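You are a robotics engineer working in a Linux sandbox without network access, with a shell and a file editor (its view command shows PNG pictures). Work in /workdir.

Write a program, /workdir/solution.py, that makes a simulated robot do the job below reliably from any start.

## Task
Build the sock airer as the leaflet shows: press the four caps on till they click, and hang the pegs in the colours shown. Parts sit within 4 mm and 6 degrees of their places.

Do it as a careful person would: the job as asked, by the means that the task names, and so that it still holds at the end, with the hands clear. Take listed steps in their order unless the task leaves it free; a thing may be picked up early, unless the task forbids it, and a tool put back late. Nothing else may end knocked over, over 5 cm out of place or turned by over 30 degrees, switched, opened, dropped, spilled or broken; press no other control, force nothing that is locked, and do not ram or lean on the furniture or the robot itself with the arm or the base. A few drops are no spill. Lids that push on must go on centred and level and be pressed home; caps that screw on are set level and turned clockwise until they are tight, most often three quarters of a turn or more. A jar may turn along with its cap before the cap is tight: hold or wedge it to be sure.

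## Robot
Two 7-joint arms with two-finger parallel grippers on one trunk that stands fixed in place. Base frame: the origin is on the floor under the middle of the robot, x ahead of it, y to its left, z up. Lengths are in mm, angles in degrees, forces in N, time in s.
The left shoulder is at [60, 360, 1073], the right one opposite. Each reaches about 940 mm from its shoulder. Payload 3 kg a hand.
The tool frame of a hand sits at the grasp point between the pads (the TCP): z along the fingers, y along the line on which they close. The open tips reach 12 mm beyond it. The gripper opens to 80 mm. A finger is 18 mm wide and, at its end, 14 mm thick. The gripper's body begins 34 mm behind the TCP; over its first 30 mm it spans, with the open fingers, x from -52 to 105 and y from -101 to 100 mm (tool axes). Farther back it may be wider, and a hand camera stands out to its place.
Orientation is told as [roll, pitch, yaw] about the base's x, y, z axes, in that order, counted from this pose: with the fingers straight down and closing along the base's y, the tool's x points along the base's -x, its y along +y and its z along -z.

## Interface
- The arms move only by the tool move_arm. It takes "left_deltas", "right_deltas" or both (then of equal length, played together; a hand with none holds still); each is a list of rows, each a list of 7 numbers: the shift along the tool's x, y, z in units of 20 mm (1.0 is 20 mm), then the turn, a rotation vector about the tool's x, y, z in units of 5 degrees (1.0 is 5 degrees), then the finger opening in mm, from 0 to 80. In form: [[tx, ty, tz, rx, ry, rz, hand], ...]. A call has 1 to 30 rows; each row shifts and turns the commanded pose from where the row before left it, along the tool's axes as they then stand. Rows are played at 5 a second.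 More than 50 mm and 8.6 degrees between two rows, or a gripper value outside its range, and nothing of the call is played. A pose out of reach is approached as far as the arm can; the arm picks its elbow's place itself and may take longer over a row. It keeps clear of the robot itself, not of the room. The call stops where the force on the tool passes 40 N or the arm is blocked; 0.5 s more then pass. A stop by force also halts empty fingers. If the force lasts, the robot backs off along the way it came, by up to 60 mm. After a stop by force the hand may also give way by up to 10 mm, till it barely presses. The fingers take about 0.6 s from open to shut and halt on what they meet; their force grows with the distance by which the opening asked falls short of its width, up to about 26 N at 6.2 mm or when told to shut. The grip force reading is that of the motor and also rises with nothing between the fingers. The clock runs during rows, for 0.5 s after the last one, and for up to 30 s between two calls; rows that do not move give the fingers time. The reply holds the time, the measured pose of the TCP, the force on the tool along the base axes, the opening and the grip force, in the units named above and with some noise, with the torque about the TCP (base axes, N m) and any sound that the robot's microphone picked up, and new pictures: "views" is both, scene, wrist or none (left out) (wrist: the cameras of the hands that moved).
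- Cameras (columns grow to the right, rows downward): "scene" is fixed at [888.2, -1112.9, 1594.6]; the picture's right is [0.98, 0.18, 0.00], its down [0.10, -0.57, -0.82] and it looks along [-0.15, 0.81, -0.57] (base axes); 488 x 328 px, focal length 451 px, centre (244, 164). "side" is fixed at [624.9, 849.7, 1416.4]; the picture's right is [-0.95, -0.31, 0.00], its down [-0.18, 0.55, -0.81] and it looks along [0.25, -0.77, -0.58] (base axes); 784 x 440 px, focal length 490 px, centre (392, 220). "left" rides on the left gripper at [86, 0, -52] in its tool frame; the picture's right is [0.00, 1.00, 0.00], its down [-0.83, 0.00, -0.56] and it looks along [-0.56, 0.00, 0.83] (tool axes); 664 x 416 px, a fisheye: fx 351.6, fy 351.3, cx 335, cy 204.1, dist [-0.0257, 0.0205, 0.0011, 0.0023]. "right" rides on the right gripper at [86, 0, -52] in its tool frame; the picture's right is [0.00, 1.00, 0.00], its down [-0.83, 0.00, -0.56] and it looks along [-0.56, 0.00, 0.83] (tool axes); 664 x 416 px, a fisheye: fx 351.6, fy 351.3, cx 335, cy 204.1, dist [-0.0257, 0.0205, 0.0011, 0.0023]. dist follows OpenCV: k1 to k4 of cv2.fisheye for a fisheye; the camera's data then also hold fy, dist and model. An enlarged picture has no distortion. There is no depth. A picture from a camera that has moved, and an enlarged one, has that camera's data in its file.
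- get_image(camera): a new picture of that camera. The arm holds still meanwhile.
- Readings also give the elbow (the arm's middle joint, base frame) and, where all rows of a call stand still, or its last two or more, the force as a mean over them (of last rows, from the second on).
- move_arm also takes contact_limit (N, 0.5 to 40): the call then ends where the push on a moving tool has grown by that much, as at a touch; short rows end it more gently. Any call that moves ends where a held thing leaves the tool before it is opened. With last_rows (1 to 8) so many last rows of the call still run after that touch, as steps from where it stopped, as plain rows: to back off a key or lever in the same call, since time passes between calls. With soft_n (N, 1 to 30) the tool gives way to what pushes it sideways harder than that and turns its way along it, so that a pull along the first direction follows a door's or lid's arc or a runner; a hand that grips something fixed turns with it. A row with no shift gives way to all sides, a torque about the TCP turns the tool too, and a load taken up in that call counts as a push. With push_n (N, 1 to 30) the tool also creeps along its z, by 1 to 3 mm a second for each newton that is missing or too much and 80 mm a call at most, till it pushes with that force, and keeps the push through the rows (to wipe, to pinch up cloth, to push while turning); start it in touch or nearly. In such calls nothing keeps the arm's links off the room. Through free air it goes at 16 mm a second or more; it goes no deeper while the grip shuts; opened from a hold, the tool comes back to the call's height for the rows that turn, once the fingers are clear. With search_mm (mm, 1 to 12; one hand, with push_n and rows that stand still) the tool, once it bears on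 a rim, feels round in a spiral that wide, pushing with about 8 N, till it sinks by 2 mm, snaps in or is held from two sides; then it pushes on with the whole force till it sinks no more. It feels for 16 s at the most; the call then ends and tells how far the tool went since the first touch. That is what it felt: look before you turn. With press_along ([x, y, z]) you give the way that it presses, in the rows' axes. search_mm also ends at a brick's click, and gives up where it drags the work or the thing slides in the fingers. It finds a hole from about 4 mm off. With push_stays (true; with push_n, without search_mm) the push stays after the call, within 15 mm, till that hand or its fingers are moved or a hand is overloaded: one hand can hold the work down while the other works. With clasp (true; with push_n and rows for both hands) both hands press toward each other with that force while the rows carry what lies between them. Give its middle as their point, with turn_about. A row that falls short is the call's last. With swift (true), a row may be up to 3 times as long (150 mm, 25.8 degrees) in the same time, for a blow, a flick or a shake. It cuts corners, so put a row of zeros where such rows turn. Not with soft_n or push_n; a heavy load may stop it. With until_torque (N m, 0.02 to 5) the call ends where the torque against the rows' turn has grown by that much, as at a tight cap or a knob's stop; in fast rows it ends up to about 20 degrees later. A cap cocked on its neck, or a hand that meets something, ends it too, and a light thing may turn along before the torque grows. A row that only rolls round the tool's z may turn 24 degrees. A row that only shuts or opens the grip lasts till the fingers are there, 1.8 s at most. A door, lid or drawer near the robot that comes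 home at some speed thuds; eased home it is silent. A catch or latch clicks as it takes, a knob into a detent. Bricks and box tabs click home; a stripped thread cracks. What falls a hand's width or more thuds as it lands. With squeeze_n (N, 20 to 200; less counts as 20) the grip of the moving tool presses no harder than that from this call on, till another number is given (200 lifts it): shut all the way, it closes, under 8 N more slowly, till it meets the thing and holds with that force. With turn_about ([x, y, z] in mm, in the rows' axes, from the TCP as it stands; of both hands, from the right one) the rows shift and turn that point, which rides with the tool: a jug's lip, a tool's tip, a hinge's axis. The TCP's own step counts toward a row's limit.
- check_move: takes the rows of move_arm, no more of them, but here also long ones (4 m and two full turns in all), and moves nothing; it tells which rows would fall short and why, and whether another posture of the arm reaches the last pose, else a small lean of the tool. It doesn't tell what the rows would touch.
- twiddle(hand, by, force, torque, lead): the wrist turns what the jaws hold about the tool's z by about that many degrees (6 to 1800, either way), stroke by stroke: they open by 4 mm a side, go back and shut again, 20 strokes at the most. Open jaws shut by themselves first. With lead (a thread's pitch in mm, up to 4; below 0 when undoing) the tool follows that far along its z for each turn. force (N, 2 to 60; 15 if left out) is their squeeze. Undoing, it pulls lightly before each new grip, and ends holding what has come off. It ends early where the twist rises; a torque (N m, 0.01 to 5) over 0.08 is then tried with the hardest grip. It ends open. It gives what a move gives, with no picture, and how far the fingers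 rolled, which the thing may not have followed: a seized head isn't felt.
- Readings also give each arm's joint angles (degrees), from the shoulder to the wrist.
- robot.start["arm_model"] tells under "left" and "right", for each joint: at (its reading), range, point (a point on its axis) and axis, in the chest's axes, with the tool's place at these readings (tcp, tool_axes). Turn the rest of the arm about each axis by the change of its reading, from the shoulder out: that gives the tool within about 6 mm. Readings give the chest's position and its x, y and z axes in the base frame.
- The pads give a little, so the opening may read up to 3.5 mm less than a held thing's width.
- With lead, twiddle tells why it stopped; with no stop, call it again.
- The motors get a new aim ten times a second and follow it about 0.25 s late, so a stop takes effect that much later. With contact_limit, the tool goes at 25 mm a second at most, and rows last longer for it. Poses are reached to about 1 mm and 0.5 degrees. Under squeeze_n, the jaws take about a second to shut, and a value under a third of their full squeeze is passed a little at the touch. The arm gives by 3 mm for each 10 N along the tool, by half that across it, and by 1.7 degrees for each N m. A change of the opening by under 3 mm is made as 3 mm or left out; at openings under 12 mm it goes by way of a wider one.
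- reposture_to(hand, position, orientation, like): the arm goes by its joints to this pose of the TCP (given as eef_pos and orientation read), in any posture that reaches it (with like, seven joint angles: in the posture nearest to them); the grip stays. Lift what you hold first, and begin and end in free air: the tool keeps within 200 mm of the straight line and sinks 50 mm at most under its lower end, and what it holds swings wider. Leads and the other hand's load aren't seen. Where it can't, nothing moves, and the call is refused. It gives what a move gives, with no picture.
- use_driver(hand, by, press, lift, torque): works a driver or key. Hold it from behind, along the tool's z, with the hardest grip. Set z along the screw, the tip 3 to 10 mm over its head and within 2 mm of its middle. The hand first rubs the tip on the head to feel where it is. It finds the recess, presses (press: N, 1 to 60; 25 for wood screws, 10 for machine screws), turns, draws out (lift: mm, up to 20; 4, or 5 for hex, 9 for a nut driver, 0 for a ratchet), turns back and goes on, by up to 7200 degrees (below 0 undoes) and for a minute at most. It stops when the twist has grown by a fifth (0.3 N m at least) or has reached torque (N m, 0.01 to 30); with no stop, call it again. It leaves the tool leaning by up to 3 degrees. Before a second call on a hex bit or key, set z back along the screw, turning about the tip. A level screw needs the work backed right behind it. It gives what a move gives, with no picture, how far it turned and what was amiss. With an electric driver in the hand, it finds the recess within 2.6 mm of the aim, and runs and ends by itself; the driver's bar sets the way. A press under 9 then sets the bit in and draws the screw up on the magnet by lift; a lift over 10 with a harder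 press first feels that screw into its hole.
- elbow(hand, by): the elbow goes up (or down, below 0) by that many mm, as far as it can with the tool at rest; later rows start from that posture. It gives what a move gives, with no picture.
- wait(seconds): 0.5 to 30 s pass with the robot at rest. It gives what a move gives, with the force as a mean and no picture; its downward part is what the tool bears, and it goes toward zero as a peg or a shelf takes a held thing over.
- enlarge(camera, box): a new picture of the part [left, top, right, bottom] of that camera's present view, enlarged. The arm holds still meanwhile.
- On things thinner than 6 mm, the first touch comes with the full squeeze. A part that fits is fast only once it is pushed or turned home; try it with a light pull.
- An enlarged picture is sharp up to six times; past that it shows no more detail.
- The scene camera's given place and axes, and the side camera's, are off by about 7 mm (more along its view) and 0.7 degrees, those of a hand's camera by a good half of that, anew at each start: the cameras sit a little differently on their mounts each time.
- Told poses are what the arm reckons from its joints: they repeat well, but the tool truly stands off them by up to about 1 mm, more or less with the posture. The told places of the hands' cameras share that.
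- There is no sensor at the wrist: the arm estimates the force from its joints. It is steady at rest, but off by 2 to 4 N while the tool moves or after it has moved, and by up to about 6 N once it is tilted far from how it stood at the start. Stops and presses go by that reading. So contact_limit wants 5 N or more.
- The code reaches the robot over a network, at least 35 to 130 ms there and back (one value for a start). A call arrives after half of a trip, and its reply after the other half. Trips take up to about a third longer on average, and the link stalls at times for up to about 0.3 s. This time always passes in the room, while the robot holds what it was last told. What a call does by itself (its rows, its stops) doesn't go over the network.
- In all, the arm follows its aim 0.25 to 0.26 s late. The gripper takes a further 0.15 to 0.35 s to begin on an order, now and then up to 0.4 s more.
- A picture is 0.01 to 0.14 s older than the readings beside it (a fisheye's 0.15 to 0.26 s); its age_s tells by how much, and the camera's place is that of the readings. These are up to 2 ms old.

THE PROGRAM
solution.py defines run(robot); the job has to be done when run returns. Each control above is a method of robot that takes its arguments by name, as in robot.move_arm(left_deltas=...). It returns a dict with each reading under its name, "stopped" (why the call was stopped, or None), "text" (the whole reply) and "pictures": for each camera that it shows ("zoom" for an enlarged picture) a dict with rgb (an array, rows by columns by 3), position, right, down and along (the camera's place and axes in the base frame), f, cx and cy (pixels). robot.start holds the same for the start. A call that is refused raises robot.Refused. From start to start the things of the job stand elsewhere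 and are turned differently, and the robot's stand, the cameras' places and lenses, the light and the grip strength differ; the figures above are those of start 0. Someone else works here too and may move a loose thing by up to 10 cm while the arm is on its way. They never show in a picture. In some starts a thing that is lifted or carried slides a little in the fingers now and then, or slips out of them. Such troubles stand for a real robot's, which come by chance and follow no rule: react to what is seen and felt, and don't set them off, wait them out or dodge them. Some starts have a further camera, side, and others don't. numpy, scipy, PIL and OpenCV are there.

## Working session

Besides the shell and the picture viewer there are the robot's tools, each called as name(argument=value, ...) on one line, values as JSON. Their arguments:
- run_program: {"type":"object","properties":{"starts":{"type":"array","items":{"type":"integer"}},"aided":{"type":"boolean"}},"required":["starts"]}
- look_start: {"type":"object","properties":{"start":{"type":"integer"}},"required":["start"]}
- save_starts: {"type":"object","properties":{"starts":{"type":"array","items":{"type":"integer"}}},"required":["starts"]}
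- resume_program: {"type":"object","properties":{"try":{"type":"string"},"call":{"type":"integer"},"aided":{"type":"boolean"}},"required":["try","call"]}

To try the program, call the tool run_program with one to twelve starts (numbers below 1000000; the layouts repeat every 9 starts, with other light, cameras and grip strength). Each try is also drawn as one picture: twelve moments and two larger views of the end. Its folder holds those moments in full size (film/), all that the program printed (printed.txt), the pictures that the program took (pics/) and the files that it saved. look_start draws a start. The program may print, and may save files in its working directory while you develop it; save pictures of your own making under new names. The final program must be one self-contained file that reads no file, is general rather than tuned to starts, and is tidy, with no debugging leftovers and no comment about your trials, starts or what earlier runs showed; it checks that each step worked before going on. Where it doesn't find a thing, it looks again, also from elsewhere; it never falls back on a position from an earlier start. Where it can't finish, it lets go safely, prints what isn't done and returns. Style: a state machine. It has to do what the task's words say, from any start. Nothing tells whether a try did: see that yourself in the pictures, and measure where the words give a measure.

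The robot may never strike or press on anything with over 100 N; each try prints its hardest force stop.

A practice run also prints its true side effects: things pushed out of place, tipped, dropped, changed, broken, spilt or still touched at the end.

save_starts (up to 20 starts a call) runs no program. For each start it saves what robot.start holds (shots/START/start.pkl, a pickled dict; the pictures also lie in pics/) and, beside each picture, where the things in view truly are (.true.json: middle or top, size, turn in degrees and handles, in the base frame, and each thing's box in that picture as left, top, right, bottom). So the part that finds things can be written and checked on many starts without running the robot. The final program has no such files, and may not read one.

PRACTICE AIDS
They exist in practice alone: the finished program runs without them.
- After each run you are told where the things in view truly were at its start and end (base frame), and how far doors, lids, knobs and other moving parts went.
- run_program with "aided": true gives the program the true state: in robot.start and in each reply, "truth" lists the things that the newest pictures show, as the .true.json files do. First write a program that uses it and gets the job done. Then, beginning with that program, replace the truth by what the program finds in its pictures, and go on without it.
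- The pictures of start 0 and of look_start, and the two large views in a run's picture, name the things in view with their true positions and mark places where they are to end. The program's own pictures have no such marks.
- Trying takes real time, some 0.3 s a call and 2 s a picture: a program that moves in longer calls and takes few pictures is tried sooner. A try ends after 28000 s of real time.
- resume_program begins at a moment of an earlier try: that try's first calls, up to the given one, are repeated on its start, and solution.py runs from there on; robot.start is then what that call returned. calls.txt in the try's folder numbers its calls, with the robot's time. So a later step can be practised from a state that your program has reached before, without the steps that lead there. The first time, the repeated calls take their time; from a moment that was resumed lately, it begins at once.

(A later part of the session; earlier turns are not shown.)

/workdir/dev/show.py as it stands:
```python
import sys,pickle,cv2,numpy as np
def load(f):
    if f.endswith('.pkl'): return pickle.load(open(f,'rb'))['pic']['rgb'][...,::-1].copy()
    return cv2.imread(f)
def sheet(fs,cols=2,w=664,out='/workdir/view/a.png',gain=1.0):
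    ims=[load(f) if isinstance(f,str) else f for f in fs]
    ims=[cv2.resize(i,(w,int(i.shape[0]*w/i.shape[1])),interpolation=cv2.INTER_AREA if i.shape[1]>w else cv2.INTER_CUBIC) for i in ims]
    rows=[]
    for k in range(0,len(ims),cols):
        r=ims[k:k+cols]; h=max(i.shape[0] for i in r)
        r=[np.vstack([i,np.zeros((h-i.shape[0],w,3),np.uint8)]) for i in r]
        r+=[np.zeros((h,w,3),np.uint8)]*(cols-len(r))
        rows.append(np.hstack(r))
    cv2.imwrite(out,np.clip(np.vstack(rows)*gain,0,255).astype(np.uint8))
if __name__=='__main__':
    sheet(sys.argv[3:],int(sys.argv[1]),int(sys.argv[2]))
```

```bash
cd /workdir; cat src/g_scene.py src/i_builder.py
```

```text
# --------------------------------------------------------------------------
# What is known about the table, and the leaflet's steps
# --------------------------------------------------------------------------

SURE, SURER = 0.5, 0.62     # the least mark of a part that rests as usual, and of one that has fallen over


@dataclass(eq=False)
class Job:
    """One part to be fitted."""
    name: str
    kind: str
    colour: str
    seat: np.ndarray     # where the part belongs, in the base's frame
    on: tuple = ()       # the jobs whose parts carry this one
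    part: Part = None    # the part, once it is on
    done: bool = False
    setbacks: int = 0


def leaflet_jobs(peg_colours):
    """The leaflet's steps in order; peg_colours gives each bar's colours from left to right."""
    level = TRAY_FLOOR + LEG_SHOULDER
    legs = {(row, side): Job(f"{row} {side} leg", "leg", "white", pose_of((x, y, TRAY_FLOOR)))
            for side, y in SIDES.items() for row, x in ROWS.items()}
    rails = [Job(f"{side} rail", "rail", "grey", pose_of((0, y, level + SLAT / 2)),
                 (legs["far", side], legs["near", side])) for side, y in SIDES.items()]
    bars = {row: Job(f"{row} bar", "bar", "wood", flat_pose(x, 0, level + 1.5 * SLAT, 90),
                     (legs[row, "left"], legs[row, "right"])) for row, x in ROWS.items()}
    caps = [Job(f"{row} {side} cap", "cap", "teal", pose_of((x, SIDES[side], level + 2 * SLAT)), (bars[row],))
            for row, x in ROWS.items() for side in ("left", "right")]
    pegs = [Job(f"{colour} peg {k + 1} of the {row} bar", "peg", colour,
                pose_of((x, y, level + 2 * SLAT - PEG_NECK)), (bars[row],))
            for row, x in ROWS.items() for k, (y, colour) in enumerate(zip(PEG_HOLES, peg_colours[row]))]
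    return [*legs.values(), *rails, *bars.values(), *caps, *pegs]


class Scene:
    def __init__(self):
        self.base = None
        self.loose, self.jobs = [], []
        self.block, self.backdrop = [], []
        self.ground = np.zeros(MAP_SIZE)      # how far each cell is from the table's edge or the leaflet

    @property
    def fitted(self):
        return [job.part for job in self.jobs if job.part]

    @property
    def airer(self):
        return [self.base] + self.fitted if self.base else []

    def boxes(self, *without):
        """All that stands on the table."""
        parts = [part for part in self.airer + self.loose if part not in without]
        return self.block + self.backdrop + [item for part in parts for item in part.boxes]

    def parts_for(self, job):
        return [part for part in self.loose if (part.kind, part.colour) == (job.kind, job.colour)]

    def move_base(self, pose):
        change = pose @ inverse(self.base.pose)
        for part in self.airer:
            part.pose = change @ part.pose

    def goal(self, job, base=None):
        """Where the job's part has to go: as its supports stand, or on a base at that pose."""
        pose = (self.base.pose if base is None else base) @ job.seat
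        if base is not None or not job.on or not all(support.part for support in job.on):
            return pose
        if len(job.on) == 1:
            bar = job.on[0].part.pose
            level = flat_pose(*bar[:2, 3], self.goal(job.on[0])[2, 3], heading(bar[:3, 0]))
            return level @ inverse(job.on[0].seat) @ job.seat
        pins = np.array([place(support.part.pose, (LEG_LENGTH - 6) * UP) for support in job.on])
        return flat_pose(*pins.mean(0)[:2], pose[2, 3], heading(pins[0] - pins[1]))

    def find_base(self, views):
        table = TableMap(views, [item for part in self.fitted for item in part.boxes])
        found = table.find("base", "teal", 0, np.eye(4))
        if self.base:
            again = Part("base", "teal", self.base.pose)
            found.append((again, table.examine(again)))
        base, mark = max(found, key=lambda item: item[1], default=(None, 0))
        if mark < 0.4:
            raise Trouble("the base is not to be seen")
        yaw, before = heading(base.pose[:3, 0]), heading(self.base.pose[:3, 0]) if self.fitted else 0
        base.pose = flat_pose(*base.pose[:3, 3], before + wrapped(yaw - before, 180))
        self.base = self.base or base
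        self.move_base(base.pose)

    def take_stock(self, views):
        """Finds the base and the loose parts anew; gives the kinds of those that are missing."""
        self.find_base(views)
        blockers = [item for part in self.airer for item in part.boxes]
        table = TableMap(views, blockers)
        wanted = Counter((job.kind, job.colour) for job in self.jobs if not job.part)
        self.loose = []
        for usual in (True, False):
            found = [item for (kind, colour), count in wanted.items() if count
                     for resting in (RESTING[kind][:1] if usual else RESTING[kind][1:])
                     for item in table.find(kind, colour, count, resting)]
            for part, mark in sorted(found, key=lambda item: -item[1]):
                apart_from_all = all(overlap(part, other) < 0.3 for other in self.loose + self.airer)
                off_block = usual or Boxes(self.block).distance(part.centre) > 10
                if mark > (SURE if usual else SURER) and wanted[part.kind, part.colour] and apart_from_all and off_block:
                    wanted[part.kind, part.colour] -= 1
                    self.loose.append(part)
            self.locate_block()
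        self.backdrop = []
        self.ground, self.backdrop = TableMap(views, [(pose, half + 3) for pose, half in self.boxes()]).ground()
        for part in [part for part in self.loose if self.ground[cells_of(part.centre)] == 0]:
            wanted[part.kind, part.colour] += 1
            self.loose.remove(part)
        return list(wanted.elements())

    def locate_block(self):
        pegs = [part for part in self.loose if part.kind == "peg" and part.upright]
        feet = np.array([peg.pose[:3, 3] for peg in pegs])
        if pegs and Boxes(self.block).distance(feet).max() > 0:
            self.block = block_round(pegs)



# --------------------------------------------------------------------------
# The state machine
# --------------------------------------------------------------------------

SITE = flat_pose(688, 3, TABLE, 0)        # with the base here, the arms reach every seat
LOOKOUTS = ((630, 310, 1030, 15), (660, 180, 1060, -15))
ASIDE = ((0, 0), (40, -150), (40, 150), (90, 40))
SEATED = {"leg": (2, 2, 0.5, 1.5, 1.5, 1), "rail": (3, 3, 3, 1, 2, 1.5), "bar": (3, 3, 3, 1, 2, 1.5),
          "cap": (1.5, 1.5, 3, 1, 1, 0.01), "peg": (1.5, 1.5, 3, 2, 2, 0.01)}
MOST_SETBACKS = 25


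class State(Enum):
    LOOK_ROUND = auto()
    READ_LEAFLET = auto()
    TAKE_STOCK = auto()
    CHOOSE = auto()
    MOVE_BASE = auto()
    SIGHT_PINS = auto()
    REACH = auto()
    GRASP = auto()
    LAY_DOWN = auto()
    ALIGN = auto()
    INSERT = auto()
    PRESS = auto()
    RELEASE = auto()
    VERIFY = auto()
    RECOVER = auto()
    FINISH = auto()
    DONE = auto()


class Builder:
    """Each state is the method of the same name, which gives the next state."""

    def __init__(self, robot):
        self.robot = robot
        self.arms = [Arm(robot, "right"), Arm(robot, "left")]
        self.scene = Scene()
        self.planner = Planner(self.scene, self.arms)
        self.views, self.stale = [], True
        self.transfer = None
        self.setbacks = self.searches = self.tries = 0

    def run(self, state=State.LOOK_ROUND):
        while state is not State.DONE:
            try:
                state = getattr(self, state.name.lower())()
            except (Trouble, self.robot.Refused) as trouble:
                print(f"Setback in {state.name}: {trouble}")
                self.setbacks += 1
                state = State.RECOVER if self.setbacks < MOST_SETBACKS else State.DONE

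    def travel(self, arm, target, opening=None):
        for other in self.arms:
            if other is not arm:
                self.park(other)
        arm.go(*self.planner.route(arm, target), rest=2, opening=opening)

    def park(self, arm):
        if not arm.parked:
            arm.go(*self.planner.route(arm, arm.parking))

    def go_to_lookout(self, arm, lookout, opening):
        (x, y, z, lean), (dx, dy) = lookout, ASIDE[self.searches % len(ASIDE)]
        self.travel(arm, pose_of((x + dx, arm.side * (y + dy), z), hand_axes(0, lean)), opening)

    # ---- finding out how things stand

    def look_round(self):
        self.views = []
        for arm in self.arms:
            self.go_to_lookout(arm, LOOKOUTS[0], 80)
            if not arm.calibrated:
                arm.calibrate()
            down = arm.look()
            arm.table_tone = down.table_tone = commonest_tone(down)
            self.go_to_lookout(arm, LOOKOUTS[1], 80)
            self.views += [down, arm.look()]
        return State.TAKE_STOCK if self.scene.jobs else State.READ_LEAFLET

    def read_leaflet(self):
        for arm, view in zip(self.arms[::-1], self.views[::-2]):
            for window in plan_windows(view):
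                self.go_to_lookout(arm, LOOKOUTS[1], 80)
                colours = read_plan(arm.enlarge(window))
                if colours:
                    print("Pegs from left to right:", colours)
                    self.scene.jobs = leaflet_jobs(colours)
                    return State.TAKE_STOCK
        self.searches += 1
        raise Trouble("the leaflet's plan is not to be seen")

    def take_stock(self):
        self.searches += 1
        missing = self.scene.take_stock(self.views)
        if missing and self.searches < len(ASIDE):
            print("Looking again for:", missing)
            return State.LOOK_ROUND
        self.stale, self.searches = False, 0
        return State.CHOOSE

    def choose(self):
        if self.stale:
            return State.LOOK_ROUND
        scene = self.scene
        job = next((job for job in scene.jobs if not job.done), None)
        if job is None:
            return State.FINISH
        if not scene.fitted:
            off_site = np.abs(scene.base.pose - SITE)[:2, 3].max() > 14 or apart(scene.base.pose, SITE)[1] > 6
            self.transfer = self.planner.clearing(SITE) if off_site else self.planner.unwedging()
            if self.transfer or off_site:
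                return State.REACH if self.transfer else State.MOVE_BASE
        parts = scene.parts_for(job)
        if not parts:
            raise Trouble(f"there is no part for the {job.name}")
        self.transfer = self.planner.direct(job, parts) or self.planner.relay(job, parts)
        if not self.transfer:
            raise Trouble(f"no hand can fetch the {job.name}")
        return State.SIGHT_PINS if self.transfer.job and job.kind in ("rail", "bar") else State.REACH

    def find_base(self, view, reach, pivot=None):
        base = self.scene.base
        fit = fit_shape([(view, base.shape)], base.colour, base.pose, FLAT, reach, pivot=pivot,
                        blockers=self.scene.boxes(base))
        if not fit.good(0.45):
            raise Trouble("the base is not where it was")
        self.scene.move_base(fit.pose)

    def move_base(self):
        choice = self.planner.hook(SITE)
        if not choice:
            raise Trouble("no hand can draw the base near")
        (arm, hook, outward), base = choice, self.scene.base
        self.travel(arm, raised(base.pose @ hook, 80), 80)
        self.find_base(arm.look(), 7)
        arm.go(raised(base.pose @ hook, 25))
        if arm.feel(base.pose @ hook)["stopped"]:
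            raise Trouble("the fingers met something over the base")
        hooked = shifted(hook, (HOOK_GAP + 2) * outward)
        arm.go(base.pose @ hooked, SITE @ hooked, step=10)
        self.scene.move_base(SITE)
        arm.go(SITE @ hook, raised(SITE @ hook, 80), step=16, rest=2)
        self.find_base(arm.look(), 16)
        return State.CHOOSE

    def sight_pins(self):
        """The legs lean a little in their sockets: sees where the pins really are."""
        for support in self.transfer.job.on:
            leg = support.part
            pin = place(leg.pose, (LEG_LENGTH - 15) * UP)
            arm, tool = self.planner.viewpoint(pin, 150, [self.transfer.arm], self.scene.boxes(leg))
            self.travel(arm, tool)
            fit = fit_shape([(arm.look(), leg.shape)], leg.colour, leg.pose, (4, 4, 0.01, 1, 1, 1), 6, pivot=pin,
                            blockers=self.scene.boxes(leg))
            if not fit.good(0.45):
                raise Trouble(f"the {support.name} is not where it was")
            leg.pose = fit.pose
        return State.REACH

    # ---- fetching a part

    def reach(self):
        transfer = self.transfer
        arm, part = transfer.arm, transfer.part
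        self.travel(arm, transfer.pick @ BACKED_OFF, transfer.first_opening)
        fit = refit(part, arm.look(), 7, self.scene.boxes(part))
        if not fit.good():
            raise Trouble(f"the {part.kind} is not where it was")
        part.pose = fit.pose
        return State.GRASP

    def grasp(self):
        transfer = self.transfer
        arm, part, pick = transfer.arm, transfer.part, transfer.pick
        arm.go(pick @ pose_of(-25 * UP), step=14)
        if arm.feel(pick)["stopped"]:
            raise Trouble(f"the fingers met something beside the {part.kind}")
        arm.settle(pick)
        arm.grip(0)
        if not arm.holds(part.shape.width):
            raise Trouble(f"the fingers missed the {part.kind}")
        transfer.origin = part.pose = part.pose @ transfer.first_twist
        arm.load, arm.hold = part, inverse(arm.pose) @ part.pose
        arm.go(raised(arm.pose, LIFT[part.kind]), step=14)
        self.tries = 0
        return State.ALIGN if transfer.job else State.LAY_DOWN

    def lay_down(self):
        transfer = self.transfer
        arm, part = transfer.arm, transfer.part
        down = transfer.spot @ transfer.last_twist @ inverse(arm.hold)
        self.travel(arm, raised(down, LIFT[part.kind]))
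        arm.feel(raised(down, -0.5))
        self.let_go(arm, transfer.last_opening)
        part.pose = transfer.spot
        return State.CHOOSE

    def let_go(self, arm, opening):
        arm.load = None
        arm.grip(opening)
        arm.go(arm.pose @ BACKED_OFF, step=14, rest=2)

    # ---- fitting it

    def seat_pose(self, height=0.0):
        """The tool's pose with the held part that high above its seat."""
        transfer = self.transfer
        return raised(self.scene.goal(transfer.job) @ transfer.last_twist @ inverse(transfer.arm.hold), height)

    def find_support(self, view):
        job, load = self.transfer.job, self.transfer.part
        seat = self.scene.goal(job)[:3, 3]
        if job.kind == "leg":
            self.find_base(view, 6, seat)
        elif job.kind in ("cap", "peg"):
            bar = job.on[0].part
            fit = fit_shape([(view, bar.shape)], bar.colour, bar.pose, (4, 4, 0.01, 0.01, 0.01, 2), 6,
                            pivot=np.r_[seat[:2], bar.pose[2, 3]], blockers=self.scene.boxes(bar))
            if not fit.good(0.45):
                raise Trouble(f"the {job.on[0].name} is not where it was")
            bar.pose = fit.pose

    def align(self):
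        arm, part = self.transfer.arm, self.transfer.part
        hover = SINK[part.kind] + HOVER
        self.travel(arm, self.seat_pose(hover + 10))
        for look in range(4):
            view = arm.look()
            arm.find_load(view, self.scene.boxes(part))
            self.find_support(view)
            shift, angle = apart(arm.pose, self.seat_pose(hover))
            if shift < 2 and angle < 1.5:
                arm.settle(self.seat_pose(hover))
                return State.INSERT
            arm.go(self.seat_pose(hover), step=8, rest=2)
        raise Trouble(f"the {part.kind} cannot be lined up")

    def insert(self):
        arm, part = self.transfer.arm, self.transfer.part
        seat = self.seat_pose()
        arm.feel(raised(seat, -1), step=3)
        if part.kind == "cap":
            return State.PRESS
        if arm.pose[2, 3] < seat[2, 3] + 2.5:
            return State.RELEASE
        self.tries += 1
        arm.go(self.seat_pose(SINK[part.kind] + HOVER), step=8)
        if self.tries > 2:
            raise Trouble(f"the {part.kind} does not go in")
        return State.ALIGN

    def press(self):
        arm = self.transfer.arm
        arm.feel(raised(self.seat_pose(), -10), limit=25, step=1.5)
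        arm.go(self.seat_pose(), step=3)
        return State.RELEASE

    def release(self):
        transfer = self.transfer
        self.scene.loose.remove(transfer.part)
        transfer.job.part = transfer.part
        transfer.part.pose = self.scene.goal(transfer.job)
        self.let_go(transfer.arm, transfer.last_opening)
        return State.VERIFY

    def verify(self):
        job, arm = self.transfer.job, self.transfer.arm
        part = job.part
        fit = fit_shape([(arm.look(), part.shape)], part.colour, part.pose, SEATED[part.kind], 5,
                        blockers=self.scene.boxes(part))
        shift, angle = apart(fit.pose, part.pose)
        if not fit.good(0.45) or shift > 5 or angle > 4:
            job.part = None
            raise Trouble(f"the {job.name} is not in its place")
        job.done = True
        print("Fitted the", job.name)
        return State.CHOOSE

    # ---- setbacks, and the end

    def recover(self):
        self.stale = True
        for arm in self.arms:
            if arm.load and arm.holds(arm.load.shape.width):
                transfer = self.transfer
                transfer.job, transfer.spot = None, transfer.origin
                transfer.last_twist, transfer.last_opening = np.eye(4), transfer.first_opening
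                return State.LAY_DOWN
            if arm.load or arm.asked == 0:
                self.let_go(arm, self.transfer.first_opening)
        return State.CHOOSE

    def finish(self):
        for arm in self.arms:
            self.park(arm)
        return State.DONE


def run(robot):
    Builder(robot).run()
```

```bash
cd /workdir; cat src/h_planning.py
```

```text
# --------------------------------------------------------------------------
# Choosing grasps, ways and viewpoints
# --------------------------------------------------------------------------

TIP_GAP = 1.8        # between the finger tips and what a part rests on
BACKED_OFF = pose_of(-45 * UP)      # the hand comes and goes along its fingers
LIFT = {"leg": 35.0, "rail": 30.0, "bar": 30.0, "cap": 30.0, "peg": 42.0}
SINK = {"leg": SOCKET_TOP - TRAY_FLOOR, "rail": LEG_LENGTH - LEG_SHOULDER, "bar": LEG_LENGTH - LEG_SHOULDER - SLAT,
        "cap": LEG_LENGTH - LEG_SHOULDER - 2 * SLAT, "peg": PEG_NECK}
HOVER = 6.0          # a part is lined up this far above the mouth of its seat
HOOK_GAP = 8.0       # between the fingers and the rim that they are to draw
AIRER_BULK = [box((-90, 90), (-145, 145), (0, 225))]
UNFIT = -1e3


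def tip_reach(lean):
    """How high the TCP must be above a surface when the fingers lean by that much."""
    return TIP * abs(np.cos(np.radians(lean))) + FINGER_HALF * abs(np.sin(np.radians(lean))) + TIP_GAP


@dataclass
class Grasp:
    pose: np.ndarray     # the tool in the part's frame
    cost: float


def leaning(lean, camera_high=True):
    """Tool axes that come down from the +x side, closing along y."""
    return hand_axes(0, lean) if camera_high else hand_axes(180, -lean)


def slat_grasps(*far_offsets):
    near_middle = itertools.product((-30, -15, 0, 10, 20, 30, 40), (-25, 0, 25))
    return [Grasp(pose_of((offset, 0, tip_reach(lean) - SLAT / 2), hand_axes(0, lean)),
                  0.008 * lean ** 2 + 0.1 * abs(offset) + 2.0 * (lean < 0))
            for lean, offset in [*near_middle, *itertools.product((-15, 0, 20), far_offsets)]]


def leg_grasps():
    return [Grasp(pose_of((tip_reach(90 - lean) - 8, 0, height), leaning(lean, camera_high)),
                  0.04 * abs(height - 85) + 0.03 * abs(lean - 65) + camera_high)
            for lean in (50, 55, 65, 75, 90, 100, 110, 120) for height in (60, 75, 85, 100)
            for camera_high in (False, True)]


def knob_grasps(bottom, top):
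    """Grasps on a cap or a peg's head, which may stand, lie or be upside down."""
    grasps = []
    for lean, camera_high in itertools.product((0, 10, 20, 30, 40, 50, 60, 90, 120, 135, 180), (True, False)):
        out = tip_reach(90 - lean) - 10 if 45 <= lean <= 135 else 0
        height = bottom + tip_reach(lean) if lean < 90 else top - tip_reach(lean) if lean > 90 else (bottom + top) / 2
        steep = min(lean, 180 - lean)
        if camera_high or steep:
            grasps.append(Grasp(pose_of((out, 0, height), leaning(lean, camera_high)),
                                0.002 * steep ** 2 + 2.0 * (not camera_high)))
    return grasps


GRASPS = {"leg": leg_grasps(), "rail": slat_grasps(-55, 55), "bar": slat_grasps(-100, -60, 60, 100),
          "cap": knob_grasps(0, CAP_HEIGHT), "peg": knob_grasps(PEG_NECK, PEG_LENGTH)}


def twists(kind, pose):
    """The turns of a part about its own z that change nothing, and leave a way in from its +x side."""
    if kind in ("rail", "bar"):
        angles = (0, 180)
    elif abs(pose[2, 2]) < 0.7:
        angles = (0,)
    else:
        angles = range(0, 360, 90 if kind == "leg" else 15)
    return [pose_of(axes=turn(UP, angle)) for angle in angles]


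def spread(tools, points):
    return points @ tools[..., :3, :3].swapaxes(-1, -2) + tools[..., None, :3, 3]


def ball_room(centres, radii, obstacles):
    """The least gap between any of the balls and the obstacles or the table."""
    return (np.minimum(obstacles.distance(centres), centres[..., 2] - TABLE) - radii).min(-1)


def hand_balls(opening, held=None):
    """The hand and what it holds, with some air round the palm."""
    items = [finger_balls(opening), PALM_BALLS + (0, 0, 0, 3)]
    return np.vstack(items if held is None else items + [balls(held, 0)])


def hand_room(tools, opening, obstacles, held=None):
    bulk = hand_balls(opening, held)
    return ball_room(spread(tools, bulk[:, :3]), bulk[:, 3], obstacles)


def arm_room(arm, joints, obstacles):
    return ball_room(arm.kinematics.arm_balls(joints), arm.kinematics.link_balls[:, 3] + 5, obstacles)


def rate(arm, tools, opening, obstacles, rise, roomy=0.0):
    """Marks for working at these tool poses (UNFIT where the arm cannot), and the postures there.

    The hand has to get there from above, both straight down and along its fingers.
    """
    tools = np.asarray(tools)
    marks, postures = np.full(len(tools), UNFIT), np.zeros((len(tools), 7))
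    wrists = spread(tools, np.array([[0, 0, -210.0]]))[:, 0]
    keep = np.flatnonzero((np.linalg.norm(wrists - arm.kinematics.shoulder, axis=1) < 790) & (tools[:, 2, 2] < 0.05))
    keep = keep[hand_room(tools[keep], opening, obstacles) > roomy - 0.5]
    back, room = tools @ BACKED_OFF, np.full(len(tools), np.inf)
    stages = [raised(tools, 6), (raised(tools, 6) + back) / 2, back]
    for stage in stages + [raised(poses, by) for by in (30, 65, 100, 135, 170) for poses in (tools, back)]:
        room[keep] = np.minimum(room[keep], hand_room(stage[keep], opening, obstacles))
        keep = keep[room[keep] > 0.3]
    if len(keep):
        joints, margins = arm.kinematics.solve(tools[keep])
        for stage in (raised(tools, rise), back):
            margins = np.minimum(margins, arm.kinematics.solve(stage[keep], joints, 12)[1])
        room = np.minimum(room[keep], arm_room(arm, joints, obstacles))
        quality = 4 * np.sqrt(np.clip(margins, 0, 16)) + 6 * np.sqrt(np.clip(room, 0, 7))
        marks[keep], postures[keep] = np.where((margins > 0) & (room > 0.3), quality, UNFIT), joints
    return marks, postures


def seconds_between(a, b):
    """Roughly how long the arm needs between postures, in seconds."""
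    return (np.abs(a - b) / (40, 40, 60, 40, 70, 50, 45)).max(-1)


@dataclass
class Holds:
    """The ways of one arm to hold a part at one pose, by grasp and twist."""
    twists: list
    marks: np.ndarray
    postures: np.ndarray
    openings: np.ndarray

    def best(self):
        return self.marks.max(1)


def holds_at(arm, kind, pose, grasps, obstacles, rise):
    turns = twists(kind, pose)
    tools = pose @ np.array(turns) @ np.array([grasp.pose for grasp in grasps])[:, None]
    width = SHAPES[kind].width
    marks, postures = rate(arm, tools.reshape(-1, 4, 4), width + 12, obstacles, rise)
    openings = np.full(len(marks), width + 12)
    if marks.max() < 27:
        tight, tight_postures = rate(arm, tools.reshape(-1, 4, 4), width + 5, obstacles, rise)
        better = tight - 5 > marks
        marks[better], postures[better], openings[better] = tight[better] - 5, tight_postures[better], width + 5
    size = tools.shape[:2]
    return Holds(turns, marks.reshape(size), postures.reshape(*size, 7), openings.reshape(size))


@dataclass
class Transfer:
    """A part's way from where it lies to its seat (with a job) or to a spot on the table."""
    mark: float
    arm: Arm
    part: Part
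    grasp: np.ndarray
    first_twist: np.ndarray
    last_twist: np.ndarray
    first_opening: float
    last_opening: float
    job: Job = None
    spot: np.ndarray = None
    origin: np.ndarray = None

    @property
    def pick(self):
        return self.part.pose @ self.first_twist @ self.grasp


def best_transfer(arm, part, grasps, first, last, costs):
    """The best grasp that suits both ends, or None."""
    marks = first.marks[:, :, None] + last.marks[:, None, :] - np.asarray(costs)[:, None, None]
    marks -= seconds_between(first.postures[:, :, None], last.postures[:, None, :])
    marks -= 0.5 * seconds_between(first.postures, arm.joints)[:, :, None]
    g, a, b = np.unravel_index(np.argmax(marks), marks.shape)
    if marks[g, a, b] < UNFIT / 2:
        return None
    return Transfer(marks[g, a, b], arm, part, grasps[g].pose, first.twists[a], last.twists[b],
                    first.openings[g, a], last.openings[g, b])


def suits_seat(kind, grasp):
    """A slat has to be held near its middle, and a leg so that the camera sees its socket."""
    if kind == "leg":
        return 0 < place(inverse(grasp.pose), -25 * UP)[0] < 80
    return abs(grasp.pose[0, 3]) < 30


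def seat_costs(kind, grasps):
    return [grasp.cost if suits_seat(kind, grasp) else 1e4 for grasp in grasps]


def top(transfers):
    return max(filter(None, transfers), key=lambda transfer: transfer.mark, default=None)


class Planner:
    def __init__(self, scene, arms):
        self.scene, self.arms = scene, arms

    def picks(self, arm, part, more=()):
        obstacles = Boxes(self.scene.boxes(part) + list(more))
        return holds_at(arm, part.kind, part.pose, GRASPS[part.kind], obstacles, LIFT[part.kind])

    def seats(self, arm, job, base=None):
        obstacles = Boxes(self.scene.boxes() if base is None else [])
        return holds_at(arm, job.kind, self.scene.goal(job, base), GRASPS[job.kind], obstacles,
                        SINK[job.kind] + HOVER + 10)

    def direct(self, job, parts):
        """The best way to bring one of these parts straight to the job's seat."""
        grasps, found = GRASPS[job.kind], []
        for arm in self.arms:
            last = self.seats(arm, job)
            if last.best().max() > UNFIT:
                found += [best_transfer(arm, part, grasps, self.picks(arm, part), last, seat_costs(job.kind, grasps))
                          for part in parts]
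        transfer = top(found)
        if transfer:
            transfer.job = job
        return transfer

    def spots(self, part, resting, obstacles, near):
        """Free places on the table for a part, the roomy and near ones first."""
        yaws = (0,) if part.kind in ("cap", "peg") and abs(resting[2, 2]) > 0.9 else range(0, 360, 30)
        yaws = [yaw for yaw in yaws if yaw < 180 or part.kind not in ("rail", "bar")]
        places = grid(np.arange(630, 880, 35), np.arange(-595, 600, 35), yaws)
        poses = np.array([flat_pose(x, y, TABLE, yaw) @ resting for x, y, yaw in places])
        skins = spread(poses, part.shape.skin[:: 1 + len(part.shape.skin) // 40])
        room = np.minimum(self.scene.ground[cells_of(skins)].min(1), obstacles.distance(skins).min(1))
        costs = np.linalg.norm(places[:, :2] - near[:2], axis=1) / 80 - np.minimum(room, 45) / 6
        order = [k for k in np.argsort(costs) if room[k] > 14]
        return poses[order], costs[order]

    def relay(self, job, parts, keep_out=(), base=None):
        """The best way to lay one of these parts down where it can be taken on to the job's seat."""
        kind, grasps = job.kind, GRASPS[job.kind]
        costs = np.array([grasp.cost for grasp in grasps])
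        onward = {arm: self.seats(arm, job, base).best() - seat_costs(kind, grasps) for arm in self.arms}
        firsts = [(arm, part, self.picks(arm, part)) for arm in self.arms for part in parts]
        firsts.sort(key=lambda item: -(item[2].best() - costs).max())
        for arm, part, first in firsts[:3]:
            for resting in [RESTING[kind][k] for k in ((1,) if kind == "peg" else (0, 1) if kind == "cap" else (0,))]:
                obstacles = Boxes(self.scene.boxes(part) + list(keep_out))
                transfer = self.by_way_of(arm, part, first, resting, obstacles, onward)
                if transfer:
                    return transfer
        return None

    def best_at_spots(self, arm, kind, spots, marks, obstacles):
        """For each spot, the best total of the arm's better grasps, which come with these marks."""
        chosen = [g for g in np.argsort(-marks)[:8] if marks[g] > UNFIT / 2]
        if not chosen:
            return np.full(len(spots), UNFIT)
        turns = np.array(twists(kind, spots[0]))
        tools = spots[:, None, None] @ turns[:: 1 + len(turns) // 8, None] @ np.array([GRASPS[kind][g].pose for g in chosen])
        there, _ = rate(arm, tools.reshape(-1, 4, 4), SHAPES[kind].width + 12, obstacles, LIFT[kind])
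        return (there.reshape(tools.shape[:3]) + marks[chosen]).max((1, 2))

    def by_way_of(self, arm, part, first, resting, obstacles, onward):
        kind, grasps = part.kind, GRASPS[part.kind]
        costs = np.array([grasp.cost for grasp in grasps])
        marks = first.best() - costs
        if marks.max() < UNFIT / 2:
            return None
        spots, spot_costs = self.spots(part, resting, obstacles, part.centre)
        totals = np.full(len(spots), UNFIT)
        perfect = marks.max() + max(later.max() for later in onward.values()) + 60
        for start in range(0, min(len(spots), 600), 50):
            batch = slice(start, start + 50)
            totals[batch] = self.best_at_spots(arm, kind, spots[batch], marks, obstacles)
            if totals[batch].max() > UNFIT / 2:
                totals[batch] += np.max([self.best_at_spots(other, kind, spots[batch], later, obstacles)
                                         for other, later in onward.items()], axis=0)
            if totals.max() > perfect - 2 - start / 25:
                break
        if not len(spots) or totals.max() < UNFIT / 2:
            return None
        spot = spots[np.argmax(totals - spot_costs)]
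        transfer = best_transfer(arm, part, grasps, first, holds_at(arm, kind, spot, grasps, obstacles, LIFT[kind]), costs)
        if transfer:
            transfer.spot = spot
        return transfer

    def viewpoint(self, point, distance, arms, hiding, yaws=range(0, 360, 30)):
        """An arm and a pose from which its camera sees the point from about that far."""
        obstacles, choices = Boxes(self.scene.boxes()), []
        angles = grid(yaws, (-15, 0, 15, 30), (1, 1.3, 1.7))
        for arm in arms:
            aims = [arm.mount[:3, 3] + share * distance * unit(arm.mount[:3, 2] + 0.1 * X) for share in angles[:, 2]]
            tools = np.array([pose_of(point, hand_axes(yaw, lean)) @ pose_of(-aim)
                              for (yaw, lean, _), aim in zip(angles, aims)])
            marks, postures = rate(arm, tools, arm.opening, obstacles, 0, roomy=12)
            marks -= seconds_between(postures, arm.joints) + 12 * angles[:, 2] + 4 * arm.parked
            for k in np.argsort(-marks)[:12]:
                hidden = Boxes(hiding).hide(place(tools[k], arm.mount[:3, 3]), point + ring(8, 0, count=6)).mean()
                choices.append((marks[k] - 40 * hidden, arm, tools[k]))
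        mark, arm, tool = max(choices, key=lambda choice: choice[0])
        if mark < UNFIT / 2:
            raise Trouble("there is no place to look from")
        return arm, tool

    def route(self, arm, target):
        """A clear way for the hand, with what it holds, to the target."""
        kinematics, obstacles = arm.kinematics, Boxes(self.scene.boxes(arm.load))
        held = place(arm.hold, arm.load.shape.skin) if arm.load else None
        (posture, _), end_margins = kinematics.solve([target, arm.pose], [kinematics.first_guess(target[None])[0], arm.joints])
        count = int(np.clip(seconds_between(arm.joints, posture) * 8, 6, 40))
        shares = np.linspace(0, 1, count)
        postures = arm.joints + shares[:, None] * (posture - arm.joints)
        curve = kinematics.links(postures)[-1] @ kinematics.tool
        curve = np.array([between(arm.pose @ inverse(curve[0]) @ pose, target @ inverse(curve[-1]) @ pose, share)
                          for pose, share in zip(curve, shares)])

        def room(poses):
            return hand_room(np.array(poses), arm.opening, obstacles, held)

        def free_rises(pose):
            rises = np.arange(0, 250, 10)
            rooms = room([raised(pose, rise) for rise in rises])
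            free = np.minimum.accumulate(rooms) > min(rooms[0] - 0.5, 3)
            return [rise for rise, ok in zip(rises, free) if ok and rise in (0, 30, 60, 100, 160, 240)]

        end_rooms = room([arm.pose, target])
        ways = grid(free_rises(arm.pose), free_rises(target), (0, 40, 90, 160), (0, 70, 150))
        for wanted in (28, 14):
            for first, last, hump, draw_in in sorted(ways, key=lambda way: way @ (1, 1, 0.8, 2.5)):
                way, bulge = curve.copy(), 4 * shares * (1 - shares)
                way[:, 2, 3] += first + (last - first) * shares + hump * bulge
                way[:, 0, 3] -= draw_in * bulge
                from_ends = np.linalg.norm(way[:, None, :3, 3] - [arm.pose[:3, 3], target[:3, 3]], axis=2)
                if np.any(room(way) < np.minimum(wanted, (end_rooms - 1 + 0.2 * from_ends).min(1))):
                    continue
                joints, margins = kinematics.solve(way, postures, 10)
                if margins.min() > min(end_margins[1], 0) - 3 and arm_room(arm, joints[1:], obstacles).min() > 0:
                    return [*way, target]
        raise Trouble(f"there is no clear way for the {arm.name} arm")

    def laying_aside(self, parts, keep_out, base):
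        for part in parts:
            job = next(job for job in self.scene.jobs if part in self.scene.parts_for(job))
            transfer = self.relay(job, [part], keep_out, base)
            if transfer:
                return transfer
        return None

    def clearing(self, site):
        """The transfer that takes a part out of the base's way to the site, or None if the way is free."""
        half = np.r_[TRAY_HALF + 12, 20]
        sweep = [(raised(between(self.scene.base.pose, site, share), 20), half) for share in np.linspace(0, 1, 6)]
        in_the_way = [part for part in self.scene.loose if Boxes(sweep).distance(part.skin).min() < 0]
        in_the_way.sort(key=lambda part: part.kind == "bar")
        transfer = self.laying_aside(in_the_way, sweep + placed_boxes(site, AIRER_BULK), site)
        if in_the_way and not transfer:
            raise Trouble("the base's way cannot be cleared")
        return transfer

    def unwedging(self):
        """The transfer that lays aside a cap which the built airer would shut in, or None."""
        base = self.scene.base.pose
        bulk = placed_boxes(base, AIRER_BULK)
        shut_in = [part for part in self.scene.loose if part.kind == "cap"
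                   and max(self.picks(arm, part, bulk).marks.max() for arm in self.arms) < 24]
        return self.laying_aside(shut_in, bulk, base)

    def hook(self, site):
        """How to draw the base toward the site by the inside of a rim: arm, and tool in the base's frame."""
        base = self.scene.base
        way = unit(site[:3, 3] - base.pose[:3, 3]) @ base.pose[:3, :3]
        side = 90 * round(heading(way) / 90)
        reach = np.abs(direction(side)[:2]) @ TRAY_HALF - 3 - HOOK_GAP - FINGER_HALF
        hooks = np.array([flat_pose(0, 0, 0, side) @ pose_of((reach, 0, TRAY_FLOOR + tip_reach(lean) + 0.5), axes)
                          for lean in (0, 10, 20, 30) for axes in (hand_axes(0, lean), hand_axes(180, -lean))])
        choices = []
        for arm in self.arms:
            marks, postures = rate(arm, base.pose @ hooks, 80, Boxes(self.scene.boxes()), 30)
            marks += rate(arm, site @ hooks, 80, Boxes(self.scene.boxes(*self.scene.airer)), 30)[0]
            choices += zip(marks - seconds_between(postures, arm.joints), itertools.repeat(arm), hooks)
        mark, arm, hook = max(choices, key=lambda choice: choice[0])
        return (arm, hook, direction(side)) if mark > UNFIT / 2 else None
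```

```bash
cd /workdir; cat dev/dbg.py dev/mk.py dev/ld.py dev/lg.sh dev/ov.py dev/z.py; ls runs
```

```text
# ---- development logging
import pickle, time, sys, base64
np.set_printoptions(precision=1, suppress=True, linewidth=200)
LOG = open('log.txt', 'w')
def log(*a):
    print(*a, file=LOG, flush=True)
class Spy:
    def __init__(s, robot): s.r = robot; s.n = 0; s.t = 0; s.Refused = robot.Refused; s.start = robot.start; s.truth = []; s.state = ''
    def __getattr__(s, name):
        f = getattr(s.r, name)
        def call(**k):
            s.n += 1
            r = f(**k); s.t = r.get('time', s.t)
            if r.get('truth') and r.get('pictures'): s.truth = r['truth']
            if name == 'move_arm':
                h = 'left' if 'left_deltas' in k else 'right'
                extra = [l for l in r['text'].split('\n') if not l.startswith(('left_', 'right_', 'time', 'chest', 'left j', 'right j', 'stops so', 'truth'))]
                o = {a: b for a, b in k.items() if 'deltas' not in a}
                if o or r['stopped'] or len(extra) > 1 or r[h + '_grip_width'] < 1:
                    log('   #%d t=%.0f' % (s.n, s.t), h[0], o, r[h + '_eef_pos'], 'F', r[h + '_ft_force'], 'w', r[h + '_grip_width'], str(r['stopped'] or '')[:110], [e[:150] for e in extra], {a: b for a, b in r.items() if not a.startswith(('left', 'right', 'chest', 'time', 'text', 'stopped', 'pictures', 'truth'))})
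            return r
        return call
_fit = fit_shape
def shape_name(shape):
    return next((k for k, v in SHAPES.items() if v is shape), 'peg_above' if shape is PEG_ABOVE_BLOCK else 'other')
def pack(v):
    d = dict(v.__dict__); d['rgb'] = cv2.imencode('.png', v.rgb.astype(np.uint8))[1]; return d
def fit_shape(sights, colour, pose, slack, reach=5.0, frame=np.eye(3), pivot=None, blockers=()):
    f = _fit(sights, colour, pose, slack, reach, frame, pivot, blockers)
    if SPY.state not in ('take_stock', 'look_round', 'inspect') and colour:
        v, shape = sights[0]; c = shape.centre if pivot is None else place(inverse(pose), pivot); kind = shape_name(shape)
        at = place(f.pose, shape.centre if kind != 'peg_above' else SHAPES['peg'].centre)
        T = [t for t in SPY.truth if kind[:3] in t['name'].split()[-1]]
        e = min((at - t['centre'] for t in T), key=np.linalg.norm, default=None)
        if not hasattr(v, 'number'):
            v.number = SPY.n; pickle.dump(pack(v), open('v%04d.pkl' % SPY.n, 'wb'))
        with open('fits.pkl', 'ab') as out:
            pickle.dump(dict(n=v.number, state=SPY.state, kind=kind, colour=colour, pose=pose, slack=slack, reach=reach, frame=frame, pivot=pivot, blockers=list(blockers), fit=(f.pose, f.support, f.seen)), out)
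        log('   fit #%d %s %.2f/%d' % (v.number, kind, f.support, f.seen), 'moved', place(f.pose, c) - place(pose, c), Rotation.from_matrix(f.pose[:3, :3] @ pose[:3, :3].T).as_rotvec(degrees=True), '' if e is None or np.linalg.norm(e) > 30 else 'err %s' % e)
    return f
def dump_state(B):
    keep = B.robot, B.views; B.robot = None; B.views = []
    for a in B.arms: a.robot = None
    def plain(o, memo):
        if id(o) in memo: return memo[id(o)]
        if isinstance(o, (list, tuple)): return type(o)(plain(x, memo) for x in o)
        if type(o).__name__ in ('Builder', 'Arm', 'Kinematics', 'Scene', 'Part', 'Job', 'Transfer', 'Planner'):
            d = memo[id(o)] = {'__c': type(o).__name__}
            for k, v in o.__dict__.items(): d[k] = plain(v, memo)
            return d
        return o
    pickle.dump(plain(B, {}), open('s%04d.pkl' % SPY.n, 'wb'))
    B.robot, B.views = keep
    for a in B.arms: a.robot = B.robot
def load_state(data):
    def build(o, memo):
        if id(o) in memo: return memo[id(o)]
        if isinstance(o, (list, tuple)): return type(o)(build(x, memo) for x in o)
        if isinstance(o, dict) and '__c' in o:
            x = memo[id(o)] = object.__new__(globals()[o['__c']])
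            for k, v in o.items():
                if k != '__c': x.__dict__[k] = build(v, memo)
            return x
        return o
    return build(data, {})
class Halt(BaseException): pass
def traced(name):
    f = getattr(Builder, name)
    def g(B):
        SPY.state = name; t = time.process_time()
        if name in ('choose', 'recover', 'align', 'reach'): dump_state(B)
        if name == 'choose' and sum(j.done for j in B.scene.jobs) >= STOP_AFTER: raise Halt
        if name == 'take_stock': pickle.dump([pack(v) for v in B.views], open('round%04d.pkl' % SPY.n, 'wb')); dump_state(B)
        log('%s #%d t=%.0f' % (name.upper(), SPY.n, SPY.t))
        try: r = f(B)
        except Trouble as e:
            log('  TROUBLE', e)
            if B.setbacks + 1 >= STOP_SETBACKS: print('halt', name, e); raise Halt
            raise
        if name == 'choose' and B.transfer and r.name in ('REACH', 'SIGHT_PINS'):
            T = B.transfer; e = (B.scene.goal(T.job) if T.job else T.spot) @ T.last_twist @ T.grasp
            d = lambda p: '(%d,%d) y%d l%d' % (*p[:2, 3], heading(-p[:3, 0]), np.degrees(np.arcsin(p[2, 0])))
            log('  PLAN %s %s %s -> %s %s m%d o%d/%d cpu %.0fs' % (T.arm.name, T.part.kind, d(T.pick), T.job.name if T.job else 'SPOT', d(e), T.mark, T.first_opening, T.last_opening, time.process_time() - t))
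        return r
    setattr(Builder, name, g)
for _s in State:
    if _s is not State.DONE: traced(_s.name.lower())
STOP_AFTER, STOP_SETBACKS, RESUME = 99, 99, None
def run(robot):
    global SPY
    SPY = Spy(robot)
    try:
        if RESUME:
            B = load_state(pickle.loads(base64.b64decode(RESUME[1]))); B.robot = SPY; SPY.n = RESUME[0]
            for a in B.arms: a.robot = SPY
            B.setbacks = 0
            B.run(State[RESUME[2]])
        else:
            Builder(SPY).run()
    except Halt:
        print('halted at', SPY.n)
"""mk.py STOP_AFTER STOP_SETBACKS [run call STATE]"""
import sys,ld,base64,glob
s=ld.source()+'\n\n'+open('/workdir/dev/dbg.py').read()
s+='\nSTOP_AFTER, STOP_SETBACKS = %s, %s\n'%tuple(sys.argv[1:3])
if len(sys.argv)>3:
    f=glob.glob('/workdir/runs/%s*/s%04d.pkl'%(sys.argv[3],int(sys.argv[4])))[0]
    s+='RESUME = (%s, %r, %r)\n'%(sys.argv[4],base64.b64encode(open(f,'rb').read()),sys.argv[5])
open('/workdir/solution.py','w').write(s)
import glob,sys
def source(upto='zzz'):
    return ''.join(open(f).read() for f in sorted(glob.glob('/workdir/src/*.py')) if f.split('/')[-1]<upto)
if __name__=='__main__':
    s=source()
    for extra in sys.argv[1:]: s+='\n\n'+open(extra).read()
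    open('/workdir/solution.py','w').write(s)
#!/bin/bash
# lg.sh run [from]  : compact log
f=$(ls -d /workdir/runs/$1*)/log.txt
sed -e "s/ \[\] {}//; s/{'contact_limit': \([0-9]*\).0}/cl\1/; s/  */ /g; s/\[ /[/g" $f | grep -v -E "^(REACH|GRASP|LAY_DOWN|RELEASE|VERIFY|INSERT|CHOOSE)" | cut -c1-${2:-200}
"""ov.py run cols width n... : overlays of the fits in these pictures"""
exec(open('/workdir/dev/vt.py').read())
import glob
def unpack(d):
    v=object.__new__(View); v.__dict__.update(d); v.rgb=cv2.imdecode(d['rgb'],1).astype(np.float32); return v
def rundir(r): return glob.glob('/workdir/runs/%s*'%r)[0]
def fits(r):
    out=[]
    with open(rundir(r)+'/fits.pkl','rb') as f:
        while True:
            try: out.append(pickle.load(f))
            except EOFError: return out
def view(r,n): return unpack(pickle.load(open(rundir(r)+'/v%04d.pkl'%n,'rb')))
def shape_of(f): return SHAPES.get(f['kind'],PEG_ABOVE_BLOCK)
def again(r,f,v=None): return fit_shape([(v or view(r,f['n']),shape_of(f))],f['colour'],f['pose'],f['slack'],f['reach'],f['frame'],f['pivot'],f['blockers'])
def overlay(r,n,k=2):
    v=view(r,n); im=None; best={}
    for f in fits(r):
        if f['n']==n and f['fit'][1]>=best.get(f['kind'],{'fit':(0,-1)})['fit'][1]: best[f['kind']]=f
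    for f in best.values(): im=draw(v,shape_of(f),f['fit'][0],im,f['blockers'],k=k)
    im=im[::-1,::-1].copy(); cv2.putText(im,'%d %s '%(n,f['state'])+' '.join('%s %.2f'%(a,f['fit'][1]) for a,f in best.items()),(10,40),0,1.3,(0,255,0),2)
    return im
if __name__=='__main__':
    sheet([overlay(sys.argv[1],int(n)) for n in sys.argv[4:]],int(sys.argv[2]),int(sys.argv[3]))
"""z.py run n x0 y0 x1 y1 [...]: zoomed overlay; box in the upright picture"""
exec(open('/workdir/dev/ov.py').read().split("if __name__")[0])
a=sys.argv[2:]; ims=[]
for i in range(0,len(a),5):
    n,x0,y0,x1,y1=map(int,a[i:i+5]); k=int(np.ceil(900/(x1-x0))); im=overlay(sys.argv[1],n,k); ims.append(im[y0*k:y1*k,x0*k:x1*k])
sheet(ims,2,900)
002_start0
003_start0
004_start0
005_start0
006_start0
007_start0
009_start1
009_start2
009_start3
010_start0
011_start0
```

View /workdir/start0/pics/000_side.png

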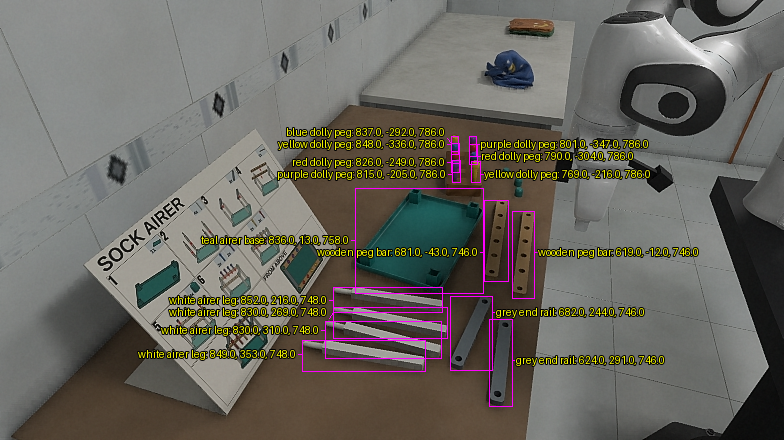

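```bash
cd /workdir/dev; ./lg.sh 011 | tail -60; cat vt.py; ls ../runs/011_start0
```

```text
 PLAN left leg (781,266) y-176 l0 -> SPOT (781,490) y0 l0 m56 o28/28 cpu 1s
 fit #94 leg 0.98/179 moved [1.3 0.6 0. ] [-0. 0. 0.] err [-0.9 0.3 0. ]
 #96 t=176 l cl8 [782.9, 267.7, 753.8] F [2.5, 0.9, 1.0] w 28.5 
 #103 t=189 l cl8 [781.3, 490.0, 754.8] F [1.3, 1.5, 0.4] w 15.4 stopped in row 8 (left hand): the force on the tool changed by as much as was asked; the commanded pose now li ["stopped in row 8 (left
 PLAN left leg (766,490) y180 l34 -> near right leg (613,-113) y-91 l-54 m58 o28/28 cpu 1s
 fit #107 leg 0.99/186 moved [-0.5 0.4 0. ] [-0. -0. 0.1] err [-0.5 0.4 0. ]
 #109 t=202 l cl8 [765.2, 489.3, 756.6] F [2.2, 2.1, -0.8] w 28.5 
ALIGN #114 t=206
 fit #116 leg 0.93/131 moved [0.8 -0.3 0.4] [0.9 -0.2 0.1] err [-0.3 -0.3 -0.5]
 fit #116 base 0.74/126 moved [-0.6 -0.2 -0. ] [0. -0. 0.8] err [-0.9 0.7 -0.1]
 fit #118 leg 0.97/133 moved [0. 0.2 -0.8] [-0.2 0. -0.1] err [0.3 0.2 -0.5]
 fit #118 base 0.94/97 moved [0.4 -2.6 0. ] [0. -0. 0.9] err [-2.5 -0.7 -0.1]
 fit #120 leg 0.97/133 moved [-0. -0. -0.7] [0. 0. -0.] err [-0.5 -0.3 -2. ]
 fit #120 base 0.85/105 moved [-0.2 0.3 0. ] [0. -0. -0.] err [-2.7 -0.5 -0.1]
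 #124 t=218 l cl8 [613.1, -115.3, 849.7] F [0.4, 2.5, 1.8] w 15.4 stopped in row 5 (left hand): the force on the tool changed by as much as was asked; the commanded pose now li ["stopped in row 5 (lef
ALIGN #125 t=219
 fit #127 leg 0.95/130 moved [-0.1 0.1 1.6] [-0.1 0.1 -0. ] err [0. -0.1 -0.4]
 fit #127 base 0.74/121 moved [-0. 2.5 -0. ] [0. -0. -1.] err [-0.6 0.8 -0.1]
 fit #129 leg 0.98/131 moved [0.1 0. -0.9] [-0. -0. -0.] err [-0. -0.2 -0.6]
 fit #129 base 0.88/104 moved [0.1 -2.7 0. ] [0. -0. 1.] err [-2.7 -0.7 -0.1]
 fit #131 leg 0.95/132 moved [0. -0. -0.7] [0. 0. -0.] err [-0.3 0.1 -2.1]
 fit #131 base 0.85/104 moved [-0.1 0. 0. ] [0. -0. 0.] err [-2.7 -0.7 -0.1]
 #133 t=227 l cl8 [613.2, -115.7, 849.7] F [0.8, 2.7, 0.4] w 15.4 stopped in row 6 (left hand): the force on the tool changed by as much as was asked; the commanded pose now li ["stopped in row 6 (lef
ALIGN #134 t=228
 fit #136 leg 0.98/128 moved [-0. 0.1 1.4] [-0.4 0.3 0. ] err [-0. 0.6 -0.6]
 fit #136 base 0.71/120 moved [-0.1 2.2 -0. ] [0. -0. -0.9] err [-0.9 0.4 -0.1]
 fit #138 leg 0.96/130 moved [0. -0.1 -1.1] [-0.1 -0.1 0. ] err [0.4 -0.2 -1.7]
 fit #138 base 0.91/96 moved [0.4 -1.9 0. ] [0. -0. 0.8] err [-2.2 -0.6 -0.1]
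 #142 t=235 l cl8 [613.4, -114.4, 847.6] F [2.6, 3.5, 2.6] w 15.4 stopped in row 6 (left hand): the force on the tool changed by as much as was asked; the commanded pose now li ["stopped in row 6 (lef
 TROUBLE the leg does not go in
import ld,pickle,sys
exec(ld.source())
from show import sheet
np.set_printoptions(precision=2,suppress=True,linewidth=200)
def told(p): return pose_of(p['position'],Rotation.from_matrix(np.c_[p['right'],p['down'],p['along']]).as_matrix())
def epose(e): return pose_of(e[:3],Rotation.from_rotvec(np.radians(e[3:6])).as_matrix())
def loadv(f,e=np.zeros(6),tone=(.2,-.25,4.3)):
    d=pickle.load(open(f,'rb')); h=d['cam']; st=d['state']
    tool=pose_of(st[h+'_eef_pos'],Rotation.from_euler('xyz',st[h+'_orientation'],degrees=True).as_matrix()@FINGERS_DOWN)
    cam=told(d['pic']); cam[:3,3]=place(tool,(86,0,-52))
    if isinstance(e,np.ndarray) and e.ndim==1:
        M=pose_of((86,0,-52),np.array([[0,1,0],[-.827,0,-.562],[-.562,0,.827]]).T); e=M@epose(e)@inverse(M)
    v=View(d['pic'],tool@e@inverse(tool)@cam,np.array(tone),placed_boxes(tool,hand_boxes(st[h+'_grip_width']))); v.tool=tool; v.state=st; v.opening=st[h+'_grip_width']
    return v
def draw(v,shape,pose,im=None,blockers=(),col=None,k=1):
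    if im is None: im=cv2.resize(np.clip(255*(v.rgb[...,::-1]/255*1.3)**.8,0,255).astype(np.uint8),None,fx=k,fy=k,interpolation=cv2.INTER_CUBIC)
    P,n,c=edge_points(v,shape,pose,Boxes(v.hand+list(blockers)))
    for u,cc in zip(v.pixels(place(pose,P)),c): cv2.circle(im,tuple((((u+.5)*k-.5)*16).round().astype(int).tolist()),14,col or ((0,255,255) if cc else (0,0,255)),-1,cv2.LINE_AA,4)
    return im
FLAT=(10,10,.01,.01,.01,5)
calls.txt
film
film.png
fits.pkl
log.txt
pics
printed.txt
s0092.pkl
s0105.pkl
s0114.pkl
s0125.pkl
s0134.pkl
solution.py
v0094.pkl
v0107.pkl
v0116.pkl
v0118.pkl
v0120.pkl
v0127.pkl
v0129.pkl
v0131.pkl
v0136.pkl
v0138.pkl
```

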